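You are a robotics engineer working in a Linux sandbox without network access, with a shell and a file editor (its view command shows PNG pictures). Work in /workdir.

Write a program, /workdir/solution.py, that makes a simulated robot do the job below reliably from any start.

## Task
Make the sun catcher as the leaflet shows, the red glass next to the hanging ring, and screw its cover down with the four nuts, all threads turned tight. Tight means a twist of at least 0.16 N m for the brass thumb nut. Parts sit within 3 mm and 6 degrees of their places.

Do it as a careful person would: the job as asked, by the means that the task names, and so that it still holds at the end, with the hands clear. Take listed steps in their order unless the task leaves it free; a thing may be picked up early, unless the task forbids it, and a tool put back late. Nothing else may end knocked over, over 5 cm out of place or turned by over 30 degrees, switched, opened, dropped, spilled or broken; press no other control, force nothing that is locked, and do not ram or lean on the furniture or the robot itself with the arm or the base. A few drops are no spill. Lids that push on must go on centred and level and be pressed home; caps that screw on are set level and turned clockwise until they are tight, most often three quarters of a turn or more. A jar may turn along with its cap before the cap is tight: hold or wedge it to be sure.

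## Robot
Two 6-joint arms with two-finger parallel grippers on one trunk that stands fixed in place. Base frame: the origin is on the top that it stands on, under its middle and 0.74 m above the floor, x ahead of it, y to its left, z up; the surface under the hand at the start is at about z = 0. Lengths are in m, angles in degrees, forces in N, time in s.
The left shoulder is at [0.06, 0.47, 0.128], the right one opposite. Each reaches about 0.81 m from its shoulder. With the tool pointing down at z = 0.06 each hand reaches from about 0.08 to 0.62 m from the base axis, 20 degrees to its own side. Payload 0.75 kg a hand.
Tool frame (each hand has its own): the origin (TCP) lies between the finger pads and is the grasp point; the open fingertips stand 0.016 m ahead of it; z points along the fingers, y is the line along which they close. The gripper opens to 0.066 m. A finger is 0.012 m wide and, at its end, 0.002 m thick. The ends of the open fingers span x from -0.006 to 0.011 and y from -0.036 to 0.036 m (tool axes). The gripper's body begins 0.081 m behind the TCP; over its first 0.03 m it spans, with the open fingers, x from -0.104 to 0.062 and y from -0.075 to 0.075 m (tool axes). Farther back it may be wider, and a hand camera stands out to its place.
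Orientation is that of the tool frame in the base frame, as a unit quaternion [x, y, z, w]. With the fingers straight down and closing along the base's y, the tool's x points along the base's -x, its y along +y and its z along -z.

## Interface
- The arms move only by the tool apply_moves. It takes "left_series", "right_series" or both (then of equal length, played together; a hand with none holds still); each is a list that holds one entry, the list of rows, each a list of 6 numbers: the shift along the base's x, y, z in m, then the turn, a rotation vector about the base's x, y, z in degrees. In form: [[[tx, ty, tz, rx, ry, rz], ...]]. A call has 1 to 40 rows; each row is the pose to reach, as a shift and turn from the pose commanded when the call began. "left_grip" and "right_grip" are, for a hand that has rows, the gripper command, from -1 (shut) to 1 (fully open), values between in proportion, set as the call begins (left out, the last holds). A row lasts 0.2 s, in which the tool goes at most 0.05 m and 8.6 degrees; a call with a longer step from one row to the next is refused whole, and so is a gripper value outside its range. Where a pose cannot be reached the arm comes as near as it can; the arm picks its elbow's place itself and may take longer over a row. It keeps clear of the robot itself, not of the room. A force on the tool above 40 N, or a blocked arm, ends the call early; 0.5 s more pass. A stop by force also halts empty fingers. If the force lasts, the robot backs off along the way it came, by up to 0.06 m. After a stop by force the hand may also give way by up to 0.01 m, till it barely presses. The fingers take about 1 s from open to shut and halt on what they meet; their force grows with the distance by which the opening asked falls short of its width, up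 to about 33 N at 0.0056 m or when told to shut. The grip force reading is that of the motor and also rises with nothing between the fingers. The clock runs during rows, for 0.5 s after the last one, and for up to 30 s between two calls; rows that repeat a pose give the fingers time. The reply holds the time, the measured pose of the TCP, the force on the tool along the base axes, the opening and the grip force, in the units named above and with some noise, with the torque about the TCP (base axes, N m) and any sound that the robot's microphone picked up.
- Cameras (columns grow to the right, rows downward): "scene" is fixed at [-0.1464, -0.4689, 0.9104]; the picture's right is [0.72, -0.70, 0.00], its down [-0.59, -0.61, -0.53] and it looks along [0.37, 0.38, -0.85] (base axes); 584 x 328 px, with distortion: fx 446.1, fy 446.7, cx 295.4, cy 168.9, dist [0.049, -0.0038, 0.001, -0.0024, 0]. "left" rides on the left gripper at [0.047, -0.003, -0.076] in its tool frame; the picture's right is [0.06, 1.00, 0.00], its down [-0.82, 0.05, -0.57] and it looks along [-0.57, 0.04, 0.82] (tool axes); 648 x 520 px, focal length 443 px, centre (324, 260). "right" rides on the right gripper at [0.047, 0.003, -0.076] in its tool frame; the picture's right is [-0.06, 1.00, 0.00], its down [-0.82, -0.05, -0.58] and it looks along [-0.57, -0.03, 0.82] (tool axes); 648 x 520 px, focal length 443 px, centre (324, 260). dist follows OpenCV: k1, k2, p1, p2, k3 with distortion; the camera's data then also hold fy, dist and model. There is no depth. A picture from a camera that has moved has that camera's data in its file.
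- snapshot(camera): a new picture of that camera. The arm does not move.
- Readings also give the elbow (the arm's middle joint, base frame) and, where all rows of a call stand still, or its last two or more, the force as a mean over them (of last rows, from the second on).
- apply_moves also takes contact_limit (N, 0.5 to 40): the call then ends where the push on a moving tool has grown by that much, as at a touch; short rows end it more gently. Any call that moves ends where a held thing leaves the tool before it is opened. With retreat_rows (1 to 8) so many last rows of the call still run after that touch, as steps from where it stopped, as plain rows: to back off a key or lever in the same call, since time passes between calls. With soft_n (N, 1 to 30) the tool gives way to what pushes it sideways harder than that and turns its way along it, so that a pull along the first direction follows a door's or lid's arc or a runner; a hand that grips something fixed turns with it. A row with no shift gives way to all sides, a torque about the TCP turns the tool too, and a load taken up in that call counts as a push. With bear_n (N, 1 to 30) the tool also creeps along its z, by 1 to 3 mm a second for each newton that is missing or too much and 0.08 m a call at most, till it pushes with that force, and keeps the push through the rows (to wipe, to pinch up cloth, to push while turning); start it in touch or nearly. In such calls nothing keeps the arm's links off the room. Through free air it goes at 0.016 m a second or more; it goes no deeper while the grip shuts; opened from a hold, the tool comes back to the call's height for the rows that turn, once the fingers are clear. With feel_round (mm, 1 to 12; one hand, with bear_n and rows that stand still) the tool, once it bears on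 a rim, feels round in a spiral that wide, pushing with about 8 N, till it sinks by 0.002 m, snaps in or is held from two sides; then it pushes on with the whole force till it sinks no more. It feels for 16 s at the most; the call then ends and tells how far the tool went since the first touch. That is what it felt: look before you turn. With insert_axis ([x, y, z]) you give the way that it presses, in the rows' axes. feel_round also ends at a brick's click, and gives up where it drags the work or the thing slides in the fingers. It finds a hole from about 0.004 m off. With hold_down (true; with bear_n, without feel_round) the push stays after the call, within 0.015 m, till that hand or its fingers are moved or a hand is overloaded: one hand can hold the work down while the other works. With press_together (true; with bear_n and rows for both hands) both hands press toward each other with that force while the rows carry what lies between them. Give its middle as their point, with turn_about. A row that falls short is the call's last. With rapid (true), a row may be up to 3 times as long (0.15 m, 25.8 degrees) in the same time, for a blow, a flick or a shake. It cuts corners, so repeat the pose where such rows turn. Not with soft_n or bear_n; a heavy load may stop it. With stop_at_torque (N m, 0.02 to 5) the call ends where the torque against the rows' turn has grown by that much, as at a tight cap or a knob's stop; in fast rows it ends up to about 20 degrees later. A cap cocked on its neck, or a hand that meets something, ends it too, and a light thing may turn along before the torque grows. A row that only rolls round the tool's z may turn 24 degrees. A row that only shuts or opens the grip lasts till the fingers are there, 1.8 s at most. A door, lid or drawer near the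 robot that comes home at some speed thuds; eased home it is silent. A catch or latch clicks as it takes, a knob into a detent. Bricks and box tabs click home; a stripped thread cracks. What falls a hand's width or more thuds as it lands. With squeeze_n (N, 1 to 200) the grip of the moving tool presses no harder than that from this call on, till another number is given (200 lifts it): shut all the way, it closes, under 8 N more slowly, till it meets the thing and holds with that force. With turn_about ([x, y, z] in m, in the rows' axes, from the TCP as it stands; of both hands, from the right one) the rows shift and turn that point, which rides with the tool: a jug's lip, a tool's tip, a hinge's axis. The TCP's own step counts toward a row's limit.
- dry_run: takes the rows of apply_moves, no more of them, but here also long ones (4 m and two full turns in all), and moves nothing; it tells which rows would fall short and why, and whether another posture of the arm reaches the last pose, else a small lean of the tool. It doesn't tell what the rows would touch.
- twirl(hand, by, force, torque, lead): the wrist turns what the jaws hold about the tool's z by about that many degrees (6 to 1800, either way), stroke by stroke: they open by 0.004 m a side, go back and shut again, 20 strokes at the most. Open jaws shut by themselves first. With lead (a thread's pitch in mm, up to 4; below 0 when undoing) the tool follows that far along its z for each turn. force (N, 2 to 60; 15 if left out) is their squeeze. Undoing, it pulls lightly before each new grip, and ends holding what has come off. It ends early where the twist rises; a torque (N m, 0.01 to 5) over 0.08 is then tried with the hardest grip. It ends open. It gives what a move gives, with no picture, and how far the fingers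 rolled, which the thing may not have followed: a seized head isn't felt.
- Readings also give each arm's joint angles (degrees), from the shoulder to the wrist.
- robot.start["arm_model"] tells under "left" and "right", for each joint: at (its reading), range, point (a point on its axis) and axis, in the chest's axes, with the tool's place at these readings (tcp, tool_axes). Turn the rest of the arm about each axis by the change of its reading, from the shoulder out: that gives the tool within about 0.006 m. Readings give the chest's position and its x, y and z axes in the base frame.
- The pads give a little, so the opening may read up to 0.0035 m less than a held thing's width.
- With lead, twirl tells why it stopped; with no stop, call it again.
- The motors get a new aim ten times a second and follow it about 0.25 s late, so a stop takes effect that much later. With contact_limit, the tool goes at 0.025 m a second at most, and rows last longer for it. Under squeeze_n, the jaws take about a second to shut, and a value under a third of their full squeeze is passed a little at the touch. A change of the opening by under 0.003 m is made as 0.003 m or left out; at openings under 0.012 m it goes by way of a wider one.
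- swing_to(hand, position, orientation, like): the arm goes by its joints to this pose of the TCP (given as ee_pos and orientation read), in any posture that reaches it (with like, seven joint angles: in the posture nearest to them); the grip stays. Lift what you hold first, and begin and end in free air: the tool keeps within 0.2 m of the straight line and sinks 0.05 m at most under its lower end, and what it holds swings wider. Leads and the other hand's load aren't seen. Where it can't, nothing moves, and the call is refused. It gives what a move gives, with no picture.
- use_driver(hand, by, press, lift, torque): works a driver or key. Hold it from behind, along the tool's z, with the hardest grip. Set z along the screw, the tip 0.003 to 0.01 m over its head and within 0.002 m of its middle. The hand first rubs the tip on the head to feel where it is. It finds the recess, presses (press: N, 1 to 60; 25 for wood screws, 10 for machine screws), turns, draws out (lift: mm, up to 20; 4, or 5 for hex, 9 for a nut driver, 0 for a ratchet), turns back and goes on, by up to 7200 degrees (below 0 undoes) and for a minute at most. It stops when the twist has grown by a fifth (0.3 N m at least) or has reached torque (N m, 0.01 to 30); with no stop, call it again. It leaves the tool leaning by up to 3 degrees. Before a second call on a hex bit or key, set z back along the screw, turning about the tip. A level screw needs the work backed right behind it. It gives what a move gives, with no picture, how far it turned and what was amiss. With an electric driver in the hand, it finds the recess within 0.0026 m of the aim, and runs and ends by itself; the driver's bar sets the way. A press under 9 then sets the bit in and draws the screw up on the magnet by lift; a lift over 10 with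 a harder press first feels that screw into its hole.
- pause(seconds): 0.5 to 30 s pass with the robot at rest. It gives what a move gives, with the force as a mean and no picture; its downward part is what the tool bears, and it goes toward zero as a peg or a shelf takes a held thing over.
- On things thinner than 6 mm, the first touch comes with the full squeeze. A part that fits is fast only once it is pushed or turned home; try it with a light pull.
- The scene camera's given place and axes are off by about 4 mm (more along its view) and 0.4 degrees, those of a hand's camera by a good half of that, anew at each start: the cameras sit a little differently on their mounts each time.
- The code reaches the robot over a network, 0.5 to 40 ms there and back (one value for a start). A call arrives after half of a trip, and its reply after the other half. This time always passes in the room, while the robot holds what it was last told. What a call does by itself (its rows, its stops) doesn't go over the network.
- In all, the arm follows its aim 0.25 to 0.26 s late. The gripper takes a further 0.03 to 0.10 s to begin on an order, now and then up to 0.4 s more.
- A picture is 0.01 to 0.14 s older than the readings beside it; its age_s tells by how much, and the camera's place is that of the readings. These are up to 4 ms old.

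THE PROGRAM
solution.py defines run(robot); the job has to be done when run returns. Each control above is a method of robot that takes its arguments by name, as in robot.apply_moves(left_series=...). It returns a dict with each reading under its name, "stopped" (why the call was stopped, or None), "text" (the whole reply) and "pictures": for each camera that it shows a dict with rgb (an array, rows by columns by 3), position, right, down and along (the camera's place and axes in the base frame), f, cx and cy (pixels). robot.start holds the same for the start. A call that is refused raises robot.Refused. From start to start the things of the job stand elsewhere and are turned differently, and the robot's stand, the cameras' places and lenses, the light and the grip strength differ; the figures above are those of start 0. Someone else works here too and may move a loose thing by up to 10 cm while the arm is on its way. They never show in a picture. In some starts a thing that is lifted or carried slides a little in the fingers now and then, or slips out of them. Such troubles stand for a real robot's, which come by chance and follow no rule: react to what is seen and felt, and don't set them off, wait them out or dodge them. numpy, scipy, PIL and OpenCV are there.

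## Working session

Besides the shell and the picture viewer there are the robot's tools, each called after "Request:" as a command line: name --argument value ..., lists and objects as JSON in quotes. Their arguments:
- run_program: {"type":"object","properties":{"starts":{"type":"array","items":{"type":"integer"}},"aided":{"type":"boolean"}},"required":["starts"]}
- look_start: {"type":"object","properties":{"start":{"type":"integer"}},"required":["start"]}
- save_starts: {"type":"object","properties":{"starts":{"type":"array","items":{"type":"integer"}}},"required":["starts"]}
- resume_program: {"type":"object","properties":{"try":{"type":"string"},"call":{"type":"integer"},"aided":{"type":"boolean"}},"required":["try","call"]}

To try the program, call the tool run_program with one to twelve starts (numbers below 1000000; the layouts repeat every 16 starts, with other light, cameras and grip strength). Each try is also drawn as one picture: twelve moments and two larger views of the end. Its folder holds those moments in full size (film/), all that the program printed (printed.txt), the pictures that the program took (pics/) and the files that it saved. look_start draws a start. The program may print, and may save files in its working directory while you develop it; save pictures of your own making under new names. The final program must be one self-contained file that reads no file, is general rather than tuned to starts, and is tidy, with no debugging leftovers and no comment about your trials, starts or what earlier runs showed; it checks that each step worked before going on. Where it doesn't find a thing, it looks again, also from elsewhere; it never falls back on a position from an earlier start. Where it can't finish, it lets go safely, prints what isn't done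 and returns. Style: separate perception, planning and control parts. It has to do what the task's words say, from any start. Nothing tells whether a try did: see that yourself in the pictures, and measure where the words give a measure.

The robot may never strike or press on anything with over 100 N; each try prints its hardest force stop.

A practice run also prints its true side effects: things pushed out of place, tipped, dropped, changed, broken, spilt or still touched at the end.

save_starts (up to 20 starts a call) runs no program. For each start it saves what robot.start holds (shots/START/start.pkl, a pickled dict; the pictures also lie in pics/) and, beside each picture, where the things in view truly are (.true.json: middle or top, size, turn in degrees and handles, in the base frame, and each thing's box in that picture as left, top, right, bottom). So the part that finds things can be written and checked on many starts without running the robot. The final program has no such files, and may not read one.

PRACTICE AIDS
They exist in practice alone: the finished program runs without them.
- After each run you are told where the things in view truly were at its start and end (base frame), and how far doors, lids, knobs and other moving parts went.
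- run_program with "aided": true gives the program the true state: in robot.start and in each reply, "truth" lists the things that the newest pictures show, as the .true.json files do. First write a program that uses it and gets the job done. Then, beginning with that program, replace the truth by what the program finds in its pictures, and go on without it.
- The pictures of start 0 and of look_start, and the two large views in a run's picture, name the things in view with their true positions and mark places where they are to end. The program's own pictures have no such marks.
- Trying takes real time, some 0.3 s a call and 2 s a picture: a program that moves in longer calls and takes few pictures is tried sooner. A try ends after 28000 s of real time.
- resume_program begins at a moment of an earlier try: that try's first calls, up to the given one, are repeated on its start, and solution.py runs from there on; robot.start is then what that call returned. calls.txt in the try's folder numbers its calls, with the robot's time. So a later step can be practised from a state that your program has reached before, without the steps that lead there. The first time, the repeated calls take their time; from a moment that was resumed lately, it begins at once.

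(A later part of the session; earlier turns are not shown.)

```bash
cd /workdir && for r in runs/021_* runs/025_*; do echo "== $r: $(cat $r/printed.txt | cut -c1-110 | tr '\n' ';' | cut -c1-600)"; done
```

```text
== runs/021_start10: put the nut on stud 3: the left arm was stopped: stopped in row 5 (left hand): the held thing left the tool; t;put the nut on stud 3: the fingers do not get down beside the part;make snug the nut on stud 3: the nut does not come to bear;make snug the nut on stud 3: the nut does not come to bear;make snug the nut on stud 3: the nut does not come to bear;make snug the nut on stud 3: the nut does not come to bear;make snug the nut on stud 3: the nut does not come to bear;make snug the nut on stud 3: the nut does not come to bear;make snug the nut on stud 3: the nut does not come to bear;Giving up
== runs/021_start11: The sun catcher is assembled and its nuts are tight.;
== runs/021_start12: put the red glass in pocket 1: the right arm cannot reach [0.37 0.03 0.03];put the orange glass in pocket 2: the fingers did not close on the part's faces;put the orange glass in pocket 2: the fingers did not close on the part's faces;put the orange glass in pocket 2: the fingers did not close on the part's faces;put the orange glass in pocket 2: the fingers did not close on the part's faces;put the orange glass in pocket 2: the fingers did not close on the part's faces;put the orange glass in pocket 2: the fingers did not close on the part's faces;put the orange glass in pocket 2: the fingers
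== runs/021_start13: put the blue glass in pocket 5: the left arm was stopped: stopped in row 6 (left hand): the held thing left th;The sun catcher is assembled and its nuts are tight.;
== runs/021_start14: put the blue glass in pocket 5: no such part is to be seen;The sun catcher is assembled and its nuts are tight.;
== runs/021_start15: put the nut on stud 4: the left hand finds no way there;put the nut on stud 4: the left hand finds no way there;put the nut on stud 4: the left hand finds no way there;put the nut on stud 4: the left hand finds no way there;put the nut on stud 4: the left hand finds no way there;put the nut on stud 4: the left hand finds no way there;put the nut on stud 4: the left hand finds no way there;Giving up at this step: put the nut on stud 4;Not done: the nut on stud 4 is not in place; the nut on stud 1 is not tight; the nut on stud 3 is not tight; t;
== runs/021_start16: put the sun: the right arm was stopped: stopped in row 5 (right hand): the held thing left the tool; the comma;put the sun: no such part is to be seen;put the orange glass in pocket 2: there is no bare place to put the part down;put the orange glass in pocket 2: there is no bare place to put the part down;put the orange glass in pocket 2: there is no bare place to put the part down;put the orange glass in pocket 2: there is no bare place to put the part down;put the orange glass in pocket 2: there is no bare place to put the part down;put the orange glass in pocket 2: there is no bare place to
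== runs/021_start18: put the blue glass in pocket 4: the frame is no longer where it was;put the blue glass in pocket 4: there is no bare place to put the part down;put the blue glass in pocket 4: there is no bare place to put the part down;put the blue glass in pocket 4: there is no bare place to put the part down;put the blue glass in pocket 4: there is no bare place to put the part down;put the blue glass in pocket 4: there is no bare place to put the part down;put the blue glass in pocket 4: there is no bare place to put the part down;Giving up at this step: put the blue glass in pocket 4;Not done: the blue gl
== runs/021_start6: put the nut on stud 3: the left arm cannot reach [ 0.26 -0.09  0.06];The sun catcher is assembled and its nuts are tight.;
== runs/021_start7: tighten the nut on stud 1: the twist stays at 0.12 N m;tighten the nut on stud 1: the twist stays at 0.15 N m;tighten the nut on stud 3: the twist stays at 0.12 N m;tighten the nut on stud 2: the twist stays at 0.15 N m;tighten the nut on stud 1: the twist stays at 0.14 N m;tighten the nut on stud 1: the twist stays at 0.14 N m;tighten the nut on stud 1: the twist stays at 0.11 N m;tighten the nut on stud 1: the twist stays at 0.07 N m;tighten the nut on stud 1: the twist stays at 0.13 N m;tighten the nut on stud 1: the twist stays at 0.11 N m;tighten the nut on stud 1: the twist stays at 0.15
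== runs/021_start8: put the blue glass in pocket 5: the right arm was stopped: stopped in row 3 (right hand): the held thing left ;put the blue glass in pocket 5: the right hand finds no way there;put the blue glass in pocket 5: the right hand finds no way there;put the blue glass in pocket 5: the right hand finds no way there;put the blue glass in pocket 5: the right hand finds no way there;put the blue glass in pocket 5: the right hand finds no way there;put the blue glass in pocket 5: the right hand finds no way there;Giving up at this step: put the blue glass in pocket 5;Not done: the blue glass in pocket 5 i
== runs/021_start9: put the blue glass in pocket 5: the right hand finds no way there;put the blue glass in pocket 5: the right hand finds no way there;The sun catcher is assembled and its nuts are tight.;
== runs/025_start10: run down the nut on stud 3: the nut does not go down its thread;put the nut on stud 2: it is not seen in its place;put the nut on stud 2: the frame is nowhere to be seen;put the nut on stud 2: the part is no longer where it was;put the nut on stud 2: the right arm was stopped: stopped in row 4 (right hand): the force on the tool passed ;put the nut on stud 2: the nut on stud 2 is there already;put the nut on stud 2: the frame is nowhere to be seen;put the nut on stud 2: the frame is nowhere to be seen;Giving up at this step: put the nut on stud 2;Not done: the nut on stud 2 is not tight;
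== runs/025_start12: The sun catcher is assembled and its nuts are tight.;
== runs/025_start15: put the nut on stud 2: it is not seen in its place;put the nut on stud 4: no such part is to be seen;put the nut on stud 4: no such part is to be seen;put the nut on stud 4: no such part is to be seen;The sun catcher is assembled and its nuts are tight.;
== runs/025_start16: The sun catcher is assembled and its nuts are tight.;
== runs/025_start17: The sun catcher is assembled and its nuts are tight.;
== runs/025_start18: run down the nut on stud 2: the fingers did not close on the nut;The sun catcher is assembled and its nuts are tight.;
== runs/025_start19: put the blue glass in pocket 5: the right arm was stopped: out of reach;tighten the nut on stud 2: the nut was not where it was expected;The sun catcher is assembled and its nuts are tight.;
== runs/025_start20: put the red glass in pocket 1: the right arm was stopped: stopped in row 1 (right hand): the held thing left t;put the orange glass in pocket 7: the right arm was stopped: stopped in row 6 (right hand): the held thing lef;tighten the nut on stud 2: the nut was not where it was expected;The sun catcher is assembled and its nuts are tight.;
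== runs/025_start21: put the sun: the part is no longer where it was;put the orange glass in pocket 2: the left arm was stopped: stopped in row 6 (left hand): the held thing left ;put the blue glass in pocket 5: the right arm was stopped: stopped in row 5 (right hand): the held thing left ;put the nut on stud 2: the left arm was stopped: stopped in row 6 (left hand): the held thing left the tool; t;The sun catcher is assembled and its nuts are tight.;
== runs/025_start29: tighten the nut on stud 3: the nut was not where it was expected;The sun catcher is assembled and its nuts are tight.;
== runs/025_start7: put the sun: the right arm was stopped: stopped in row 6 (right hand): the held thing left the tool; the comma;put the nut on stud 4: the left arm was stopped: stopped in row 6 (left hand): the held thing left the tool; t;tighten the nut on stud 4: the nut was not where it was expected;tighten the nut on stud 1: the nut was not where it was expected;tighten the nut on stud 2: the nut was not where it was expected;The sun catcher is assembled and its nuts are tight.;
== runs/025_start8: The sun catcher is assembled and its nuts are tight.;
```

```bash
cd /workdir && python dev/series.py 025_start7 957 1135 | grep -v ' w4[0-9]' | cut -c1-120
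```

```text
957 r t1378   98 3|-176 3|-123 4|-137*4 c [293 -32  24] -82 0 r-0 w22 F [1 0 5] T0.10
958 r t1380   98 3|-176 3|-123 4|-126*4 c [293 -32  24] -82 0 r12 w22 F [ 1 -2  3] T0.14
959 r t1381   98 3|-176 3|-123 4|-116*4 c [293 -32  24] -82 0 r12 w22 F [1 0 3] T0.18
960 r t1382   98 3|-176 3|-123 4|-107*4 c [293 -32  24] -82 0 r12 w22 F [-1 -8  2] T0.30
961 r t1383   98 3|-176 3|-123 4|-100*4 c [293 -32  24] -82 0 r12 w22 F [ 0 -4  4] T0.30
962 r t1384   98 3|-176 3|-124 4| -99*4 c [293 -32  24] -82 0 r12 w22 F [ 2 -3  4] T0.16
963 r t1385   98 3|-176 3|-124 4| -98*4 c [293 -32  24] -82 0 r12 w22 F [ 2 -2  5] T0.23
964 r t1386   99 3|-175 3|-124 4| -96*4 c [293 -31  24] -82 0 r12 w22 F [2 0 5] T0.22
965 r t1388   99 3|-175 3|-124 4| -96*4 c [293 -31  24] -82 0 r12 w22 F [ 0 -8  3] T0.14
975 r t1402   99*3|-175 3|-124 4| -96 4 c [293 -31  24] -82 0 r-0 w22 F [2 1 5] T0.03
976 r t1403   99*3|-175 3|-125 4| -96 4 c [292 -31  24] -82 0 r12 w22 F [6 5 5] T0.12
977 r t1404   99*3|-175 3|-125 4| -96 4 c [292 -31  24] -82 0 r12 w22 F [3 0 4] T0.28
978 r t1405   99*3|-175 3|-125 4| -96 4 c [292 -31  24] -82 0 r12 w22 F [3 0 3] T0.20
979 r t1406   99*3|-175 3|-126 4| -97 4 c [292 -31  24] -82 0 r12 w22 F [ 2 -2  3] T0.25
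980 r t1408   99*3|-175 3|-126 4| -97 4 c [292 -31  24] -82 0 r12 w22 F [-1 -5  3] T0.25
981 r t1409   99*3|-175 3|-126 4| -97 4 c [292 -31  24] -82 0 r12 w22 F [ 2 -3  4] T0.10
982 r t1410  100*3|-175 3|-127 4| -97 4 c [292 -31  24] -82 0 r12 w22 F [-1 -8  3] T0.37
995 l t1428  100 3|-175 3|-127*4| -97 4 c [292 -31  24] -82 0 r-0 w22 F [-4  9 -1] T0.10
996 l t1429  100 3|-175 3|-116*4| -97 4 c [292 -31  24] -82 0 r12 w22 F [-5 12  0] T0.16
997 l t1430   99 3|-176 3|-110*4| -98 4 c [292 -31  24] -83 0 r12 w22 F [-2  0  4] T0.27
998 l t1431   99 3|-176 3|-108*4| -99 4 c [292 -31  24] -83 0 r12 w22 F [-4 10  0] T0.21
999 l t1432   99 3|-176 3|-108*4| -99 4 c [293 -31  24] -83 0 r12 w22 F [-4  7  1] T0.24
1000 l t1433   99 3|-176 3|-106*4| -99 4 c [293 -31  24] -83 0 r12 w22 F [-3  2  4] T0.25
1001 l t1434   99 3|-176 3|-105*4| -99 4 c [294 -32  24] -84 0 r12 w22 F [-2  1  3] T0.19
1002 l t1436   99 3|-176 3|-104*4| -99 4 c [295 -32  24] -84 0 r12 w22 F [-4  8  1] T0.31
1013 l t1450   99 3|-176*3|-104 4| -99 4 c [295 -32  24] -84 0 r-0 w22 F [-4  6  0] T0.04
1014 l t1452   99 3|-176*3|-105 4| -99 4 c [295 -32  24] -84 0 r12 w22 F [-8 13  0] T0.19
1015 l t1453   99 3|-176*3|-105 4|-100 4 c [295 -32  24] -84 0 r12 w22 F [-6  7  1] T0.23
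1016 l t1454   99 3|-175*3|-105 4|-100 4 c [295 -32  24] -84 0 r12 w22 F [ 2 -5  4] T0.24
1017 l t1455   99 3|-175*3|-105 4|-100 4 c [295 -32  24] -84 0 r12 w22 F [-2  0  3] T0.16
1018 l t1456   99 3|-175*3|-105 4|-100 4 c [295 -32  24] -84 0 r12 w22 F [-2  1  1] T0.34
1019 l t1457   99 3|-175*3|-105 4|-100 4 c [296 -32  24] -84 0 r12 w22 F [-9 10 -1] T0.17
1020 l t1458   99 3|-176*3|-106 4|-101 4 c [296 -32  24] -85 0 r12 w21 F [ 2 -9  5] T0.32
1021 l t1460   99 3|-175*3|-105 4|-101 4 c [304 -28  24] -87 0 r12 w0 F [-1  0  0] T0.01
1022 l t1461   99 3|-175*3|-105 4|-101 4 c [304 -28  24] -87 0 r12 w0 F [ 2 -4 -1] T0.12
1023 l t1462   99 3|-175*3|-105 4|-102 4 c [304 -28  24] -87 0 r12 w0 F [-1  2 -1] T0.10
1024 l t1464   99 3|-175*3|-106 4|-102 4 c [304 -28  24] -87 0 r-0 w20 F [-6  9 -2] T0.11
1025 l t1465   99 3|-175*3|-106 4|-102 4 c [304 -28  24] -87 0 r-0 w20 F [ 0  0 -5] T0.05
1027 l t1466   99 3|-175*3|-106 4|-102 4 c [304 -28  24] -87 0  w20 F [ 4 -8 -1] T0.05
1028 l t1471   99 3|-175 3|-106 4|-102 4 c [304 -28  24] -87 0 r-135 w20 F [ 6 -3  2] T-0.11
1037 r t1482   99 3|-175 3|-106 4|-102*4 c [304 -28  24] -87 0 r-0 w22 F [2 3 0] T-0.06
1038 r t1483   99 3|-175 3|-106 4|-100*4 c [304 -28  24] -87 0 r12 w22 F [2 3 0] T0.20
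1039 r t1484   99 3|-175 3|-106 4| -91*4 c [304 -28  24] -87 0 r12 w22 F [3 4 0] T0.16
1040 r t1486   99 3|-176 3|-108 4| -83*3 c [304 -28  24] -88 0 r12 w22 F [ 4  6 -2] T0.22
1041 r t1487   99 3|-177 3|-108 4| -78*3 c [304 -28  24] -88 0 r12 w22 F [4 7 0] T0.16
1042 r t1488   98 3|-177 3|-109 4| -74*3 c [304 -28  24] -88 0 r12 w22 F [4 7 0] T0.13
1043 r t1489   98 3|-178 3|-110 4| -73*3 c [304 -28  24] -88 0 r12 w22 F [4 4 0] T0.15
1044 r t1490   98 3|-179 3|-111 4| -67*3 c [303 -27  24] -88 0 r12 w22 F [3 5 0] T0.17
1045 r t1492   95 3| 179 3|-113 4| -64*3 c [303 -27  24] -89 0 r12 w22 F [4 4 0] T0.17
1046 r t1493   94 3| 178 3|-113 4| -62*3 c [304 -26  24] -89 0 r12 w22 F [3 4 1] T0.16
1047 r t1494   93 3| 176 3|-113 4| -59*3 c [303 -24  24] -90 0 r12 w22 F [1 1 0] T0.23
1048 r t1495   90 3| 174 3|-114 4| -55*3 c [303 -23  24] -91 0 r12 w22 F [2 6 0] T0.33
1049 r t1496   88 3| 172 3|-113 4| -53*3 c [304 -22  24] -92 0 r12 w22 F [3 5 0] T0.18
1050 r t1497   86 3| 171 3|-111 4| -52*3 c [307 -19  24] -93 0 r12 w21 F [0 4 0] T0.22
1051 r t1498   85 3| 171 3|-109 4| -52*3 c [309 -17  24] -92 0 r12 w19 F [ 2  3 -1] T0.11
1052 r t1500   83 3| 169 3|-110 4| -54*3 c [309 -17  24] -93 0 r-0 w39 F [ 1  4 -1] T-0.09
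1053 r t1501   83 3| 169 3|-110 4| -54*3 c [309 -17  24] -93 0 r-0 w39 F [-1  1 -5] T-0.05
1054 r t1502   83 3| 169 3|-110 4| -54*3 c [309 -17  24] -93 0  w39 F [1 4 0] T-0.05
1055 r t1504   83 3| 169 3|-110 4| -54*3 c [309 -17  24] -93 0 r-192 w39 F [ 1  3 -1] T-0.08
1056 r t1505   83 3| 169 3|-110 4| -54*3 c [309 -17  24] -93 0 r12 w39 F [ 0 -1 -2] T0.09
1057 r t1506   83 3| 169 3|-110 4| -54*3 c [309 -17  24] -93 0 r12 w39 F [ 1  2 -2] T0.09
1059 r t1508   83 3| 169 3|-110 4| -54*3 c [309 -17  24] -93 0 r-1 w39 F [ -3 -10  -1] T0.14
1060 r t1510   83 3| 169 3|-110 4| -54*3 c [309 -17  24] -93 0 r-0 w39 F [2 1 3] T0.05
1061 r t1511   82 3| 168 3|-109 4| -54*3 c [308 -17  24] -93 0 r-0 w22 F [1 0 3] T0.01
1062 r t1512   81 3| 167 3|-108 4| -52*3 c [308 -17  24] -93 0 r12 w22 F [ 1 -3  2] T0.26
1063 r t1513   79 3| 167 3|-107 4| -50*3 c [308 -17  24] -93 0 r12 w22 F [ 0 -4  4] T0.24
1064 r t1514   78 3| 166 3|-106 4| -50*3 c [308 -17  24] -93 0 r12 w22 F [-1 -8  3] T0.11
1065 r t1516   77 3| 166 3|-105 4| -49*3 c [308 -17  24] -93 0 r12 w22 F [ 0 -4  1] T0.30
1075 r t1528   76*3| 165 3|-104 4| -49 3 c [308 -17  24] -93 0 r-0 w22 F [ 0 -1  4] T0.01
1076 r t1529   79*3| 164 3|-104 4| -49 3 c [308 -17  24] -93 0 r12 w22 F [-1 -3  3] T0.21
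1077 r t1530   83*3| 164 3|-104 4| -50 3 c [308 -17  24] -93 0 r12 w22 F [2 0 2] T0.16
1078 r t1532   84*3| 163 3|-105 4| -51 3 c [308 -17  24] -93 0 r12 w22 F [-1 -3  3] T0.14
1079 r t1533   86*3| 162 3|-106 4| -53 3 c [308 -17  24] -93 0 r12 w22 F [ 0 -3  3] T0.22
1080 r t1534   90*3| 161 3|-107 4| -55 3 c [308 -17  24] -93 0 r12 w22 F [-1 -2  4] T0.24
1081 r t1535   92*3| 160 3|-108 4| -56 3 c [308 -17  24] -93 0 r12 w22 F [1 1 5] T0.11
1082 r t1536   94*3| 159 3|-109 4| -58 3 c [308 -17  24] -93 0 r12 w22 F [5 4 7] T0.23
1083 r t1537   97*3| 157 3|-110 4| -60 3 c [308 -17  24] -93 0 r12 w22 F [-3 -6  4] T0.21
1084 r t1538   99*3| 155 3|-112 4| -63 3 c [308 -17  24] -93 0 r12 w22 F [ -6 -11   1] T0.24
1085 r t1540  100*3| 153 3|-113 4| -64 3 c [308 -17  24] -93 0 r12 w22 F [-2 -5  1] T0.18
1086 r t1541  104*3| 151 3|-115 4| -66 3 c [308 -17  24] -93 0 r12 w22 F [-5 -8  3] T0.24
1087 r t1542  106*3| 149 3|-117 4| -67 3 c [308 -17  24] -93 0 r12 w22 F [4 3 5] T0.10
1088 r t1543  107*3| 147 3|-119 4| -68 3 c [308 -17  24] -93 0 r12 w22 F [ 0 -2  2] T0.14
1089 r t1544  110*3| 144 3|-121 4| -69 3 c [308 -17  24] -93 0 r12 w22 F [-4 -6 -1] T0.24
1098 r t1556  109*3| 141 3|-123 4| -70 3 c [308 -17  24] -93 0 r-0 w22 F [2 4 4] T-0.04
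1099 r t1557  110*3| 140 3|-124 4| -70 3 c [308 -17  24] -93 0 r12 w22 F [-5 -7  2] T0.31
1100 r t1558  110*3| 140 3|-124 4| -70 3 c [308 -17  24] -93 0 r12 w22 F [-2 -1  2] T0.21
1101 r t1559  110*3| 140 3|-124 4| -70 3 c [308 -17  24] -93 0 r12 w22 F [-1  0  3] T0.18
1102 r t1560  110*3| 140 3|-124 4| -70 3 c [308 -17  24] -93 0 r12 w22 F [-1 -2  4] T0.29
1103 r t1561  110*3| 140 3|-124 4| -70 3 c [308 -17  24] -93 0 r12 w22 F [2 3 3] T0.20
1104 r t1562  109*3| 139 3|-125 4| -71 3 c [308 -17  24] -94 0 r12 w22 F [2 1 3] T0.29
1116 l t1579  110 3| 140 3|-124*4| -70 3 c [308 -17  24] -93 0 r-0 w22 F [0 1 4] T0.06
1117 l t1580  109 3| 139 3|-125*4| -71 3 c [308 -17  24] -94 0 r12 w22 F [ 2 -2  4] T0.13
1118 l t1581  110 3| 139 3|-124*4| -71 3 c [308 -17  24] -94 0 r12 w22 F [ 1 -3  3] T0.30
1119 l t1582  110 3| 139 3|-124*4| -71 3 c [308 -17  24] -94 0 r12 w22 F [0 0 3] T0.17
1120 l t1583  110 3| 139 3|-123*4| -71 3 c [308 -17  24] -94 0 r12 w22 F [-1  2  4] T0.23
1121 l t1584  110 3| 139 3|-123*4| -71 3 c [308 -17  24] -94 0 r12 w22 F [-4 10  1] T0.28
1122 l t1586  110 3| 139 3|-123*4| -71 3 c [308 -17  24] -94 0 r12 w22 F [ 1 -5  6] T0.22
1123 l t1587  110 3| 139 3|-122*4| -71 3 c [308 -17  24] -94 0 r12 w22 F [-2  2  2] T0.30
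1133 l t1600  109 3| 139*3|-123 4| -71 3 c [308 -17  24] -94 0 r-0 w22 F [ 0 -1  5] T0.09
1134 l t1602  108 3| 149*3|-124 4| -72 3 c [308 -17  24] -94 0 r12 w22 F [ 4 -9  8] T0.14
1135 l t1603  105 3| 157*3|-126 4| -73 3 c [308 -17  24] -94 0 r12 w22 F [-6  6  1] T0.13
```

```bash
cd /workdir && python dev/series.py 025_start29 796 1000 | grep -v ' w4[0-9]' | cut -c1-120; ls -l --time-style=full-iso runs/025_start29/pics | tail -3;  ls -l --time-style=full-iso runs/025_start29/pics | head -3
```

```text
806 r t1231  113*4|  75 4| 157 4| 174 4 c [280  34  24] -93 0 r-0 w22 F [-2 -2  4] T-0.02
807 r t1232  124*4|  75 4| 157 4| 174 4 c [280  34  24] -93 0 r12 w22 F [-2 -4  4] T0.14
808 r t1233  137*4|  75 4| 157 4| 174 4 c [280  34  24] -93 0 r12 w22 F [2 3 5] T0.12
809 r t1234  148*4|  75 4| 157 4| 174 4 c [280  34  24] -93 0 r12 w22 F [2 3 5] T0.09
810 r t1235  160*4|  75 4| 157 4| 174 4 c [280  34  24] -93 0 r12 w22 F [-2 -4  4] T0.11
811 r t1236  172*4|  75 4| 157 4| 174 4 c [280  34  24] -93 0 r12 w22 F [-1 -3  4] T0.09
812 r t1238 -176*3|  75 4| 157 4| 174 4 c [280  34  24] -93 0 r12 w22 F [2 1 5] T0.10
813 r t1239 -164*3|  75 4| 157 4| 174 4 c [280  34  24] -93 0 r12 w22 F [-1 -3  5] T0.16
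814 r t1240 -152*3|  75 4| 157 4| 173 4 c [280  35  24] -93 0 r12 w22 F [ 0 -2  6] T0.16
815 r t1241 -140*3|  75 4| 157 4| 173 4 c [280  35  24] -93 0 r12 w22 F [3 1 6] T0.16
816 r t1242 -128*3|  75 4| 157 4| 173 4 c [280  35  24] -93 0 r12 w22 F [5 6 8] T0.16
817 r t1243 -116*3|  75 4| 157 4| 173 4 c [281  35  24] -93 0 r12 w22 F [ 1 -2  6] T0.19
818 r t1245 -105*3|  75 4| 157 4| 173 4 c [281  35  24] -93 0 r12 w22 F [-2 -5  4] T0.20
819 r t1246 -102*3|  75 4| 157 4| 173 4 c [281  35  24] -93 0 r12 w21 F [-5 -8  2] T0.21
820 r t1247  -92*3|  75 4| 156 4| 173 4 c [281  35  24] -93 0 r12 w21 F [-3 -7  2] T0.22
832 r t1261  -92*3|  75 4| 156 4| 173 4 c [281  35  24] -93 0 r-0 w22 F [ 7 12  0] T0.01
833 r t1262  -83*3|  75 4| 155 4| 173 4 c [279  34  24] -94 0 r12 w22 F [-1 -3  0] T0.33
834 r t1263  -81*3|  75 4| 156 4| 174 4 c [279  34  24] -93 0 r12 w22 F [ 7 10  0] T0.11
835 r t1264  -76*3|  76 4| 155 4| 174 4 c [279  34  24] -93 0 r12 w21 F [ 0 -1  0] T0.31
836 r t1266  -68*3|  75 4| 152 4| 174 4 c [279  35  24] -94 0 r12 w22 F [ 8 11  0] T0.29
837 r t1267  -66*3|  75 4| 152 4| 174 4 c [279  35  24] -94 0 r12 w22 F [ 7 10 -1] T0.30
838 r t1268  -65*3|  76 4| 153 4| 175 4 c [279  35  24] -93 0 r12 w21 F [2 1 1] T0.23
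850 l t1284  -65 3|  76 4| 153*4| 175 4 c [279  35  24] -93 0 r-0 w22 F [ 0 -1  4] T0.02
851 l t1285  -66 3|  75 4| 163*4| 174 4 c [279  35  24] -94 0 r12 w22 F [-2  2  3] T0.27
852 l t1286  -67 3|  75 4| 174*4| 174 4 c [279  35  24] -94 0 r12 w22 F [-2  3  3] T0.29
853 l t1288  -67 3|  75 4|-176*4| 174 4 c [279  35  24] -94 0 r12 w22 F [-2  2  3] T0.31
854 l t1289  -67 3|  75 4|-173*4| 174 4 c [279  35  24] -94 0 r12 w22 F [-2  1  2] T0.26
855 l t1290  -67 3|  75 4|-172*4| 174 4 c [279  35  24] -94 0 r12 w21 F [-1  0  5] T0.30
856 l t1291  -67 3|  75 4|-165*4| 174 4 c [279  35  24] -94 0 r12 w22 F [-2  0  4] T0.38
857 l t1292  -67 3|  75 4|-160*4| 174 4 c [280  35  24] -94 0 r12 w22 F [-2 -1  4] T0.35
858 l t1293  -67 3|  75 4|-159*4| 174 4 c [280  35  24] -94 0 r12 w22 F [-1  0  4] T0.21
868 l t1308  -67 3|  75*4|   .  | 174 4 c [280  35  24] -94 0 r-0 w22 F [ 3 -5  7] T0.00
869 l t1310  -67 3|  87*4|   .  | 174 4 c [280  35  24] -94 0 r12 w22 F [-1  1  3] T0.13
870 l t1311  -67 3|  99*4|   .  | 174 4 c [280  35  24] -94 0 r12 w22 F [-1  1  3] T0.16
871 l t1312  -67 3| 111*4|   .  | 174 4 c [280  35  24] -94 0 r12 w22 F [ 3 -5  6] T0.17
872 l t1313  -67 3| 123*4|   .  | 174 4 c [280  35  24] -94 0 r12 w22 F [ 1 -3  6] T0.17
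873 l t1314  -67 3| 135*4|   .  | 174 4 c [280  35  24] -94 0 r12 w22 F [ 0 -3  5] T0.17
874 l t1316  -67 3| 147*4|   .  | 174 4 c [280  35  24] -94 0 r12 w22 F [-1 -2  7] T0.18
875 l t1317  -68 3| 158*3|   .  | 173 4 c [280  35  24] -95 0 r12 w22 F [ 0 -2  6] T0.19
876 l t1318  -68 3| 170*3|   .  | 173 4 c [280  35  24] -95 0 r12 w22 F [ 0 -1  8] T0.20
877 l t1319  -68 3|-178*3|   .  | 173 4 c [280  35  24] -95 0 r12 w22 F [0 0 8] T0.23
878 l t1320  -67 3|-166*3|   .  | 174 4 c [281  35  24] -95 0 r12 w22 F [ 0 -2  8] T0.23
879 l t1321  -67 3|-154*3|   .  | 174 4 c [281  34  24] -95 0 r12 w22 F [-1 -1  7] T0.26
880 l t1322  -70 3|-144*3|   .  | 173 4 c [281  34  24] -96 0 r12 w22 F [ 1 -2  8] T0.14
881 l t1324  -74 3|-132*3|   .  | 173 4 c [282  34  24] -96 0 r12 w22 F [-7  7  4] T0.18
882 l t1325  -77 3|-123*3|   .  | 174 4 c [282  34  24] -96 0 r12 w22 F [-6  6  4] T0.24
892 l t1338  -82 3|-124*3|   .  | 173 4 c [282  34  24] -96 0 r-0 w21 F [-1  3  3] T-0.05
893 l t1339  -84 3|-116*3|   .  | 173 4 c [282  34  24] -96 0 r12 w21 F [-2  1  1] T0.23
894 l t1340  -85 3|-107*3|   .  | 172 4 c [282  34  24] -96 0 r12 w22 F [ 1 -1  5] T0.32
895 l t1341  -86 3|-101*3|   .  | 170 4 c [282  34  24] -96 0 r12 w22 F [-4  3  1] T0.26
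896 l t1343  -87 3|-100*3|   .  | 170 4 c [282  34  24] -96 0 r12 w22 F [0 0 2] T0.17
897 l t1344  -87 3| -99*3|   .  | 170 4 c [282  34  24] -96 0 r12 w21 F [-3  2 -1] T0.37
898 l t1345  -88 3| -96*3|   .  | 169 4 c [282  34  24] -96 0 r12 w22 F [ 2 -4  6] T0.34
899 l t1346  -89 3| -96*3|   .  | 169 4 c [282  34  24] -96 0 r12 w22 F [ 0 -2  4] T0.21
912 r t1364  -90 3| -97 3| 179 4| 168*4 c [282  34  24] -96 0 r-0 w22 F [ 4 11  0] T-0.03
913 r t1366  -91 3| -98 3| 179 4| 179*4 c [282  34  24] -96 0 r12 w22 F [0 1 0] T0.20
914 r t1367  -92 3|-100 3| 179 4|-169*4 c [281  33  24] -96 0 r12 w22 F [3 6 1] T0.19
915 r t1368  -95 3|-103 3| 179 4|-160*4 c [281  33  24] -97 0 r12 w22 F [3 6 0] T0.22
916 r t1369  -97 3|-106 3| 179 4|-151*4 c [281  33  24] -97 0 r12 w22 F [4 8 0] T0.18
917 r t1370  -99 3|-108 3| 179 4|-148*4 c [281  33  24] -97 0 r12 w22 F [0 4 0] T0.19
918 r t1371 -101 3|-109 3| 179 4|-146*4 c [281  33  24] -97 0 r12 w21 F [ 0  0 -1] T0.26
919 r t1372 -101 3|-109 3| 179 4|-141*4 c [281  33  24] -97 0 r12 w22 F [ 0 -2  0] T0.34
920 r t1374 -102 3|-109 3| 179 4|-140*4 c [281  34  24] -98 0 r12 w22 F [1 4 0] T0.28
921 r t1375 -103 3|-109 3| 179 4|-139*4 c [281  34  24] -98 0 r12 w21 F [1 4 0] T0.18
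922 r t1376 -102 3|-109 3| 179 4|-136*4 c [283  33  24] -100 0 r12 w22 F [-1 -3  0] T0.35
923 r t1378 -103 3|-109 3| 179 4|-134*4 c [283  33  24] -100 0 r12 w22 F [-2 -6  0] T0.27
933 r t1392 -103*3|-109 3|   .  |-134 4 c [283  33  24] -100 0 r-0 w22 F [-5 -9  0] T0.05
934 r t1393 -102*3|-109 3|   .  |-134 4 c [283  33  24] -100 0 r12 w22 F [5 7 5] T0.09
935 r t1394  -97*3|-109 3|   .  |-134 4 c [283  33  24] -100 0 r12 w22 F [1 0 3] T0.37
936 r t1395  -89*3|-110 3|   .  |-135 4 c [282  33  24] -100 0 r12 w22 F [ 1 -2  3] T0.27
937 r t1396  -80*3|-114 3|   .  |-140 4 c [282  33  24] -100 0 r12 w22 F [1 2 2] T0.13
938 r t1398  -74*3|-120 3|   .  |-145 4 c [282  33  24] -101 0 r12 w22 F [-2 -4  3] T0.29
939 r t1399  -71*3|-123 3|   .  |-147 4 c [282  33  24] -100 0 r12 w22 F [-1 -3  0] T0.13
940 r t1400  -67*3|-125 3|   .  |-150 4 c [282  33  24] -100 0 r12 w22 F [-2 -7  0] T0.35
953 l t1417  -71 3|-128 3| 164*4|-155 4 c [282  33  24] -100 0 r-0 w22 F [ 1 -1  0] T0.15
954 l t1418  -73 3|-130 3| 174*4|-157 4 c [283  33  24] -101 0 r12 w22 F [0 1 0] T0.16
955 l t1419  -74 3|-132 3|-179*4|-159 4 c [283  33  24] -101 0 r12 w22 F [0 0 0] T0.18
956 l t1420  -78 3|-134 3|-173*4|-163 4 c [283  33  24] -101 0 r12 w21 F [0 1 1] T0.18
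957 l t1421  -81 3|-135 3|-163*4|-165 4 c [284  33  24] -101 0 r12 w21 F [0 0 0] T0.13
958 l t1422  -85 3|-138 3|-154*4|-167 4 c [284  33  24] -102 0 r12 w21 F [-1  0  0] T0.19
959 l t1424  -86 3|-139 3|-145*4|-166 4 c [285  33  24] -102 0 r12 w22 F [0 0 0] T0.36
960 l t1425  -86 3|-140 4|-141*4|-166 4 c [286  33  24] -103 0 r12 w22 F [-1  1  0] T0.26
961 l t1426  -87 3|-141 3|-140*4|-167 4 c [288  31  24] -104 0 r12 w21 F [ 0  1 -1] T0.11
962 l t1427  -87 3|-142 3|-140*4|-167 4 c [289  30  24] -105 0 r12 w21 F [-1  1 -1] T0.26
963 l t1428  -86 3|-141 3|-138*4|-166 4 c [292  28  24] -104 0 r12 w20 F [-1  0  0] T0.17
964 l t1430  -88 3|-143 3|-142*4|-167 4 c [297  24  24] -106 0 r12 w0 F [-2  3 -1] T0.03
965 l t1431  -89 3|-144 3|-143*4|-167 4 c [297  24  24] -106 0 r12 w0 F [ 0 -3  1] T0.09
966 l t1432  -90 3|-145 3|-145*4|-167 4 c [297  24  24] -106 0 r12 w0 F [ 1 -4  1] T0.09
967 l t1433  -92 3|-146 3|-147*4|-167 4 c [297  24  24] -106 0 r12 w0 F [ 0 -3  0] T0.12
968 l t1434  -93 3|-147 3|-147*4|-167 4 c [297  27  24] -108 0 r-0 w20 F [-1  0  0] T0.11
969 l t1436  -95 3|-147 3|-148*4|-167 4 c [297  27  24] -108 0 r-0 w20 F [ 0 -1 -5] T0.10
970 l t1437  -95 3|-147 3|-148*4|-167 4 c [297  27  24] -108 0  w20 F [-2  2 -2] T-0.03
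971 l t1439  -95 3|-147 3|-148*4|-167 4 c [297  27  24] -108 0 r-190 w20 F [ 2 -5  0] T-0.15
972 l t1440  -95 3|-147 3|-148*4|-167 4 c [297  27  24] -108 0 r12 w20 F [ 0 -2  0] T0.16
973 l t1442  -95 3|-147 3|-148*4|-167 4 c [297  27  24] -108 0 r12 w20 F [ 1 -3 -1] T0.15
976 l t1444  -95 3|-147 3|-148*4|-167 4 c [297  27  24] -108 0 r4 w66 F [ 0 -2 -4] T0.10
979 l t1446  -95 3|-147 3|-148 4|-167 4 c [297  27  24] -108 0 r-2 w66 F [-6 10 -3] T-0.07
982 l t1450  -95 3|-147 3|   .  |-167 4 c [297  27  24] -108 0 r-60 w66 F [-3  9 -2] T-0.14
985 l t1454  -95 3|-147 3|-148*4|-167 4 c [297  27  24] -108 0 r59 w66 F [  4 -10  -1] T0.11
988 l t1455  -95 3|-147 3|-148*4|-167 4 c [297  27  24] -108 0 r-30 w66 F [ 4 -6 -2] T-0.10
989 l t1456  -95 3|-147 3|-148*4|-167 4 c [297  27  24] -108 0 r12 w66 F [ 1 -5 -2] T0.15
990 l t1457  -95 3|-147 3|-148*4|-167 4 c [297  27  24] -108 0 r12 w66 F [ 0 -2 -2] T0.09
992 l t1459  -95 3|-147 3|-148*4|-167 4 c [297  27  24] -108 0 r-0 w66 F [-3  8  0] T-0.15
993 l t1461  -95 3|-147 3|-148*4|-167 4 c [297  27  24] -108 0 r-0 w66 F [ 2 -1  4] T-0.16
994 l t1462  -96 3|-148 3|-148*4|-167 4 c [297  27  24] -108 0 r-0 w22 F [-1  3  2] T0.04
995 l t1463  -97 3|-149 3|-145*4|-167 4 c [297  27  24] -108 0 r12 w21 F [0 0 4] T0.23
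996 l t1464  -98 3|-150 3|-137*4|-167 4 c [297  27  24] -108 0 r12 w21 F [ 0 -1  6] T0.30
997 l t1466  -98 3|-151 3|-127*4|-167 4 c [297  27  24] -108 0 r12 w21 F [0 0 5] T0.31
998 l t1467  -98 3|-151 3|-117*3|-167 4 c [297  27  24] -108 0 r12 w22 F [-2  1  4] T0.36
999 l t1468  -98 3|-152 3|-114*3|-167 4 c [297  27  24] -108 0 r12 w22 F [-2  1  4] T0.31
1000 l t1469  -98 3|-152 3|-114*3|-167 4 c [297  27  24] -108 0 r12 w22 F [-1  0  5] T0.18
-rw-r--r-- 1 agent agent 352632 1970-01-01 00:00:00.000000000 +0000 971_right.png
-rw-r--r-- 1 agent agent    199 1970-01-01 00:00:00.000000000 +0000 993_right.json
-rw-r--r-- 1 agent agent 345804 1970-01-01 00:00:00.000000000 +0000 993_right.png
total 81280
-rw-r--r-- 1 agent agent    197 1970-01-01 00:00:00.000000000 +0000 000_left.json
-rw-r--r-- 1 agent agent 458097 1970-01-01 00:00:00.000000000 +0000 000_left.png
```

```bash
cd /workdir && python dev/series.py 025_start29 1075 1210 | grep -v ' w4[0-9]' | cut -c1-120
```

```text
1077 l t1569  -82 3|-115 3|-163*4|-133 4 c [298  29  24] -112 0 r-0 w21 F [ 1 -1  6] T-0.06
1078 l t1570  -83 3|-116 3|-154*4|-134 4 c [298  29  24] -112 0 r12 w21 F [0 1 5] T0.20
1079 l t1571  -84 3|-117 3|-143*4|-134 4 c [298  29  24] -112 0 r12 w21 F [-2  2  2] T0.21
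1080 l t1573  -85 3|-118 3|-133*4|-135 4 c [298  29  24] -112 0 r12 w21 F [-4  5  3] T0.27
1081 l t1574  -86 3|-118 3|-126*4|-136 4 c [298  29  24] -112 0 r12 w22 F [-1 -1  5] T0.27
1082 l t1575  -86 3|-119 3|-122*4|-137 4 c [298  29  24] -112 0 r12 w22 F [-1  0  5] T0.26
1083 l t1576  -86 3|-119 3|-121*4|-139 4 c [298  29  24] -112 0 r12 w22 F [ 1 -4  8] T0.21
1084 l t1577  -86 3|-120 3|-116*4|-141 4 c [299  29  24] -112 0 r12 w22 F [-1  0  4] T0.31
1085 l t1578  -87 3|-121 3|-113*4|-144 4 c [299  28  24] -113 0 r12 w22 F [-2  0  6] T0.37
1086 l t1579  -87 3|-122 3|-111*4|-147 4 c [299  28  24] -113 0 r12 w22 F [-2  0  5] T0.24
1087 l t1581  -87 3|-123 3|-109*3|-151 4 c [299  28  24] -113 0 r12 w21 F [-1  0  6] T0.34
1088 l t1582  -87 3|-124 3|-106*4|-152 4 c [300  27  24] -113 0 r12 w22 F [-4  7  3] T0.33
1089 l t1583  -88 3|-126 3|-106*4|-154 4 c [300  27  24] -114 0 r12 w22 F [-4  7  1] T0.16
1100 l t1601  -87 3|-127*3|   .  |-153 4 c [300  27  24] -113 0 r-0 w22 F [ 2 -1  5] T-0.02
1101 l t1602  -87 3|-124*3|   .  |-153 4 c [300  27  24] -113 0 r12 w22 F [ 3 -3  6] T0.25
1102 l t1603  -88 3|-122*3|   .  |-155 4 c [300  27  24] -114 0 r12 w21 F [ 6 -8  6] T0.29
1103 l t1604  -88 3|-117*3|   .  |-157 4 c [300  27  24] -114 0 r12 w22 F [ 6 -8  7] T0.27
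1104 l t1605  -88 3|-113*3|   .  |-159 4 c [300  27  24] -114 0 r12 w22 F [ 3 -4  6] T0.29
1105 l t1606  -88 3|-111*3|   .  |-162 4 c [300  27  24] -114 0 r12 w22 F [ 3 -4  4] T0.22
1106 l t1608  -89 3|-107*3|   .  |-164 4 c [300  27  24] -114 0 r12 w22 F [ 0 -2  4] T0.32
1107 l t1609  -90 3|-101*3|   .  |-167 4 c [300  27  24] -114 0 r12 w22 F [-3  4  3] T0.29
1117 l t1622  -92 3|-103 3|   .  |-169*4 c [300  27  24] -114 0 r-0 w22 F [-4 10  0] T0.11
1118 l t1624  -93 3|-104 3|   .  |-158*4 c [300  27  24] -114 0 r12 w22 F [-6 11  0] T0.14
1119 l t1625  -94 3|-105 3|   .  |-147*4 c [300  27  24] -114 0 r12 w22 F [-6 10  1] T0.21
1120 l t1626  -95 3|-105 3|   .  |-141*4 c [300  27  24] -114 0 r12 w22 F [-5 11  0] T0.22
1121 l t1627  -95 3|-105 3|   .  |-138*4 c [300  27  24] -114 0 r12 w21 F [-6 10  0] T0.27
1122 l t1628  -96 3|-105 3|   .  |-131*4 c [300  27  24] -114 0 r12 w22 F [-6 11  0] T0.32
1123 l t1629  -96 3|-106 3|   .  |-126*4 c [300  27  24] -114 0 r12 w22 F [-2 -3  5] T0.33
1124 l t1630  -96 3|-105 3|   .  |-123*4 c [301  26  24] -113 0 r12 w22 F [-5  3  2] T0.18
1125 l t1632  -96 3|-105 3|   .  |-121*4 c [301  26  24] -113 0 r12 w21 F [-4  4  5] T0.34
1126 l t1633  -96 3|-105 3|   .  |-118*4 c [302  26  24] -113 0 r12 w22 F [-2 -2  3] T0.35
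1127 l t1634  -96 3|-105 3|   .  |-116*4 c [302  26  24] -113 0 r12 w22 F [-1 -1  2] T0.23
1140 r t1653  -96*3|-105 3|-127 4|-117 4 c [302  26  24] -113 0 r-0 w21 F [-4 -6  0] T-0.10
1141 r t1654  -94*3|-105 3|-128 4|-117 4 c [301  26  24] -113 0 r12 w22 F [-3 -7  1] T0.32
1142 r t1656  -91*3|-105 3|-129 4|-117 4 c [301  26  24] -113 0 r12 w22 F [-1 -3  3] T0.27
1143 r t1657  -91*3|-105 3|-131 4|-118 4 c [301  26  24] -113 0 r12 w22 F [-2 -7  0] T0.21
1144 r t1658  -88*3|-105 3|-132 4|-119 4 c [301  26  24] -113 0 r12 w22 F [-3 -9  1] T0.41
1156 l t1674  -89 3|-106 3|-134*4|-120 4 c [301  26  24] -114 0 r-0 w21 F [-1  2  5] T0.04
1157 l t1675  -89 3|-106 3|-128*4|-121 4 c [301  26  24] -114 0 r12 w21 F [-4  3  4] T0.25
1158 l t1676  -90 3|-106 3|-120*4|-122 4 c [301  26  24] -114 0 r12 w22 F [-4  3  2] T0.24
1159 l t1678  -90 3|-106 3|-115*4|-123 4 c [301  26  24] -114 0 r12 w22 F [-3  4  3] T0.21
1160 l t1679  -90 3|-106 3|-113*3|-123 4 c [301  26  24] -114 0 r12 w22 F [-2  0  5] T0.23
1161 l t1680  -90 3|-106 3|-111*3|-124 4 c [301  26  24] -114 0 r12 w21 F [-4  1  6] T0.32
1162 l t1681  -89 3|-105 3|-107*3|-125 4 c [302  26  24] -114 0 r12 w22 F [-1 -1  7] T0.31
1163 l t1682  -89 3|-105 3|-104*3|-125 4 c [302  26  24] -114 0 r12 w22 F [-3  1  4] T0.20
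1164 l t1684  -90 3|-106 3|-104*3|-127 4 c [302  25  24] -115 0 r12 w21 F [-4  3  2] T0.29
1165 l t1685  -90 3|-106 3|-101*3|-128 4 c [302  25  24] -115 0 r12 w22 F [-5  5  4] T0.36
1166 l t1686  -90 3|-106 3|-100*3|-129 4 c [302  25  24] -115 0 r12 w22 F [-1  0  7] T0.19
1176 l t1701  -90 3|-106*3|-100 3|-131 4 c [302  25  24] -115 0 r-0 w22 F [ 3 -2  6] T-0.03
1177 l t1702  -90 3|-105*3|-100 3|-133 4 c [302  25  24] -115 0 r12 w21 F [ 0 -1  5] T0.32
1178 l t1703  -90 3|-104*3|-100 3|-134 4 c [302  25  24] -115 0 r12 w22 F [ 2 -6  6] T0.35
1179 l t1704  -90 3|-104*3|-100 3|-136 4 c [302  25  24] -115 0 r12 w22 F [ 2 -3  7] T0.16
1180 l t1706  -90 3|-103*3|-100 3|-138 4 c [302  25  24] -115 0 r12 w22 F [-1  0  5] T0.41
1181 l t1707  -90 3|-101*3|-101 4|-140 4 c [302  25  24] -115 0 r12 w22 F [-2  0  5] T0.34
1182 l t1708  -90 3|-100*3|-101 4|-142 4 c [303  25  24] -115 0 r12 w22 F [-2  1  4] T0.26
1195 r t1726    .  |-101 3|-101 4|-144*4 c [303  25  24] -115 0 r-0 w21 F [-4 -9  0] T0.12
1196 r t1728    .  |-101 3|-102 3|-136*4 c [303  25  24] -115 0 r12 w21 F [ 1 -1  2] T0.19
1197 r t1729    .  |-101 3|-102 3|-128*4 c [303  25  24] -115 0 r12 w22 F [ -2 -12   0] T0.28
1198 r t1730    .  |-101 3|-102 3|-124*4 c [303  25  24] -115 0 r12 w22 F [0 0 1] T0.18
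1199 r t1731    .  |-101 3|-102 3|-123*4 c [303  25  24] -115 0 r12 w22 F [-1 -3  2] T0.16
1200 r t1732    .  |-100 3|-102 3|-120*4 c [302  26  24] -115 0 r12 w22 F [ 1 -1  2] T0.39
```

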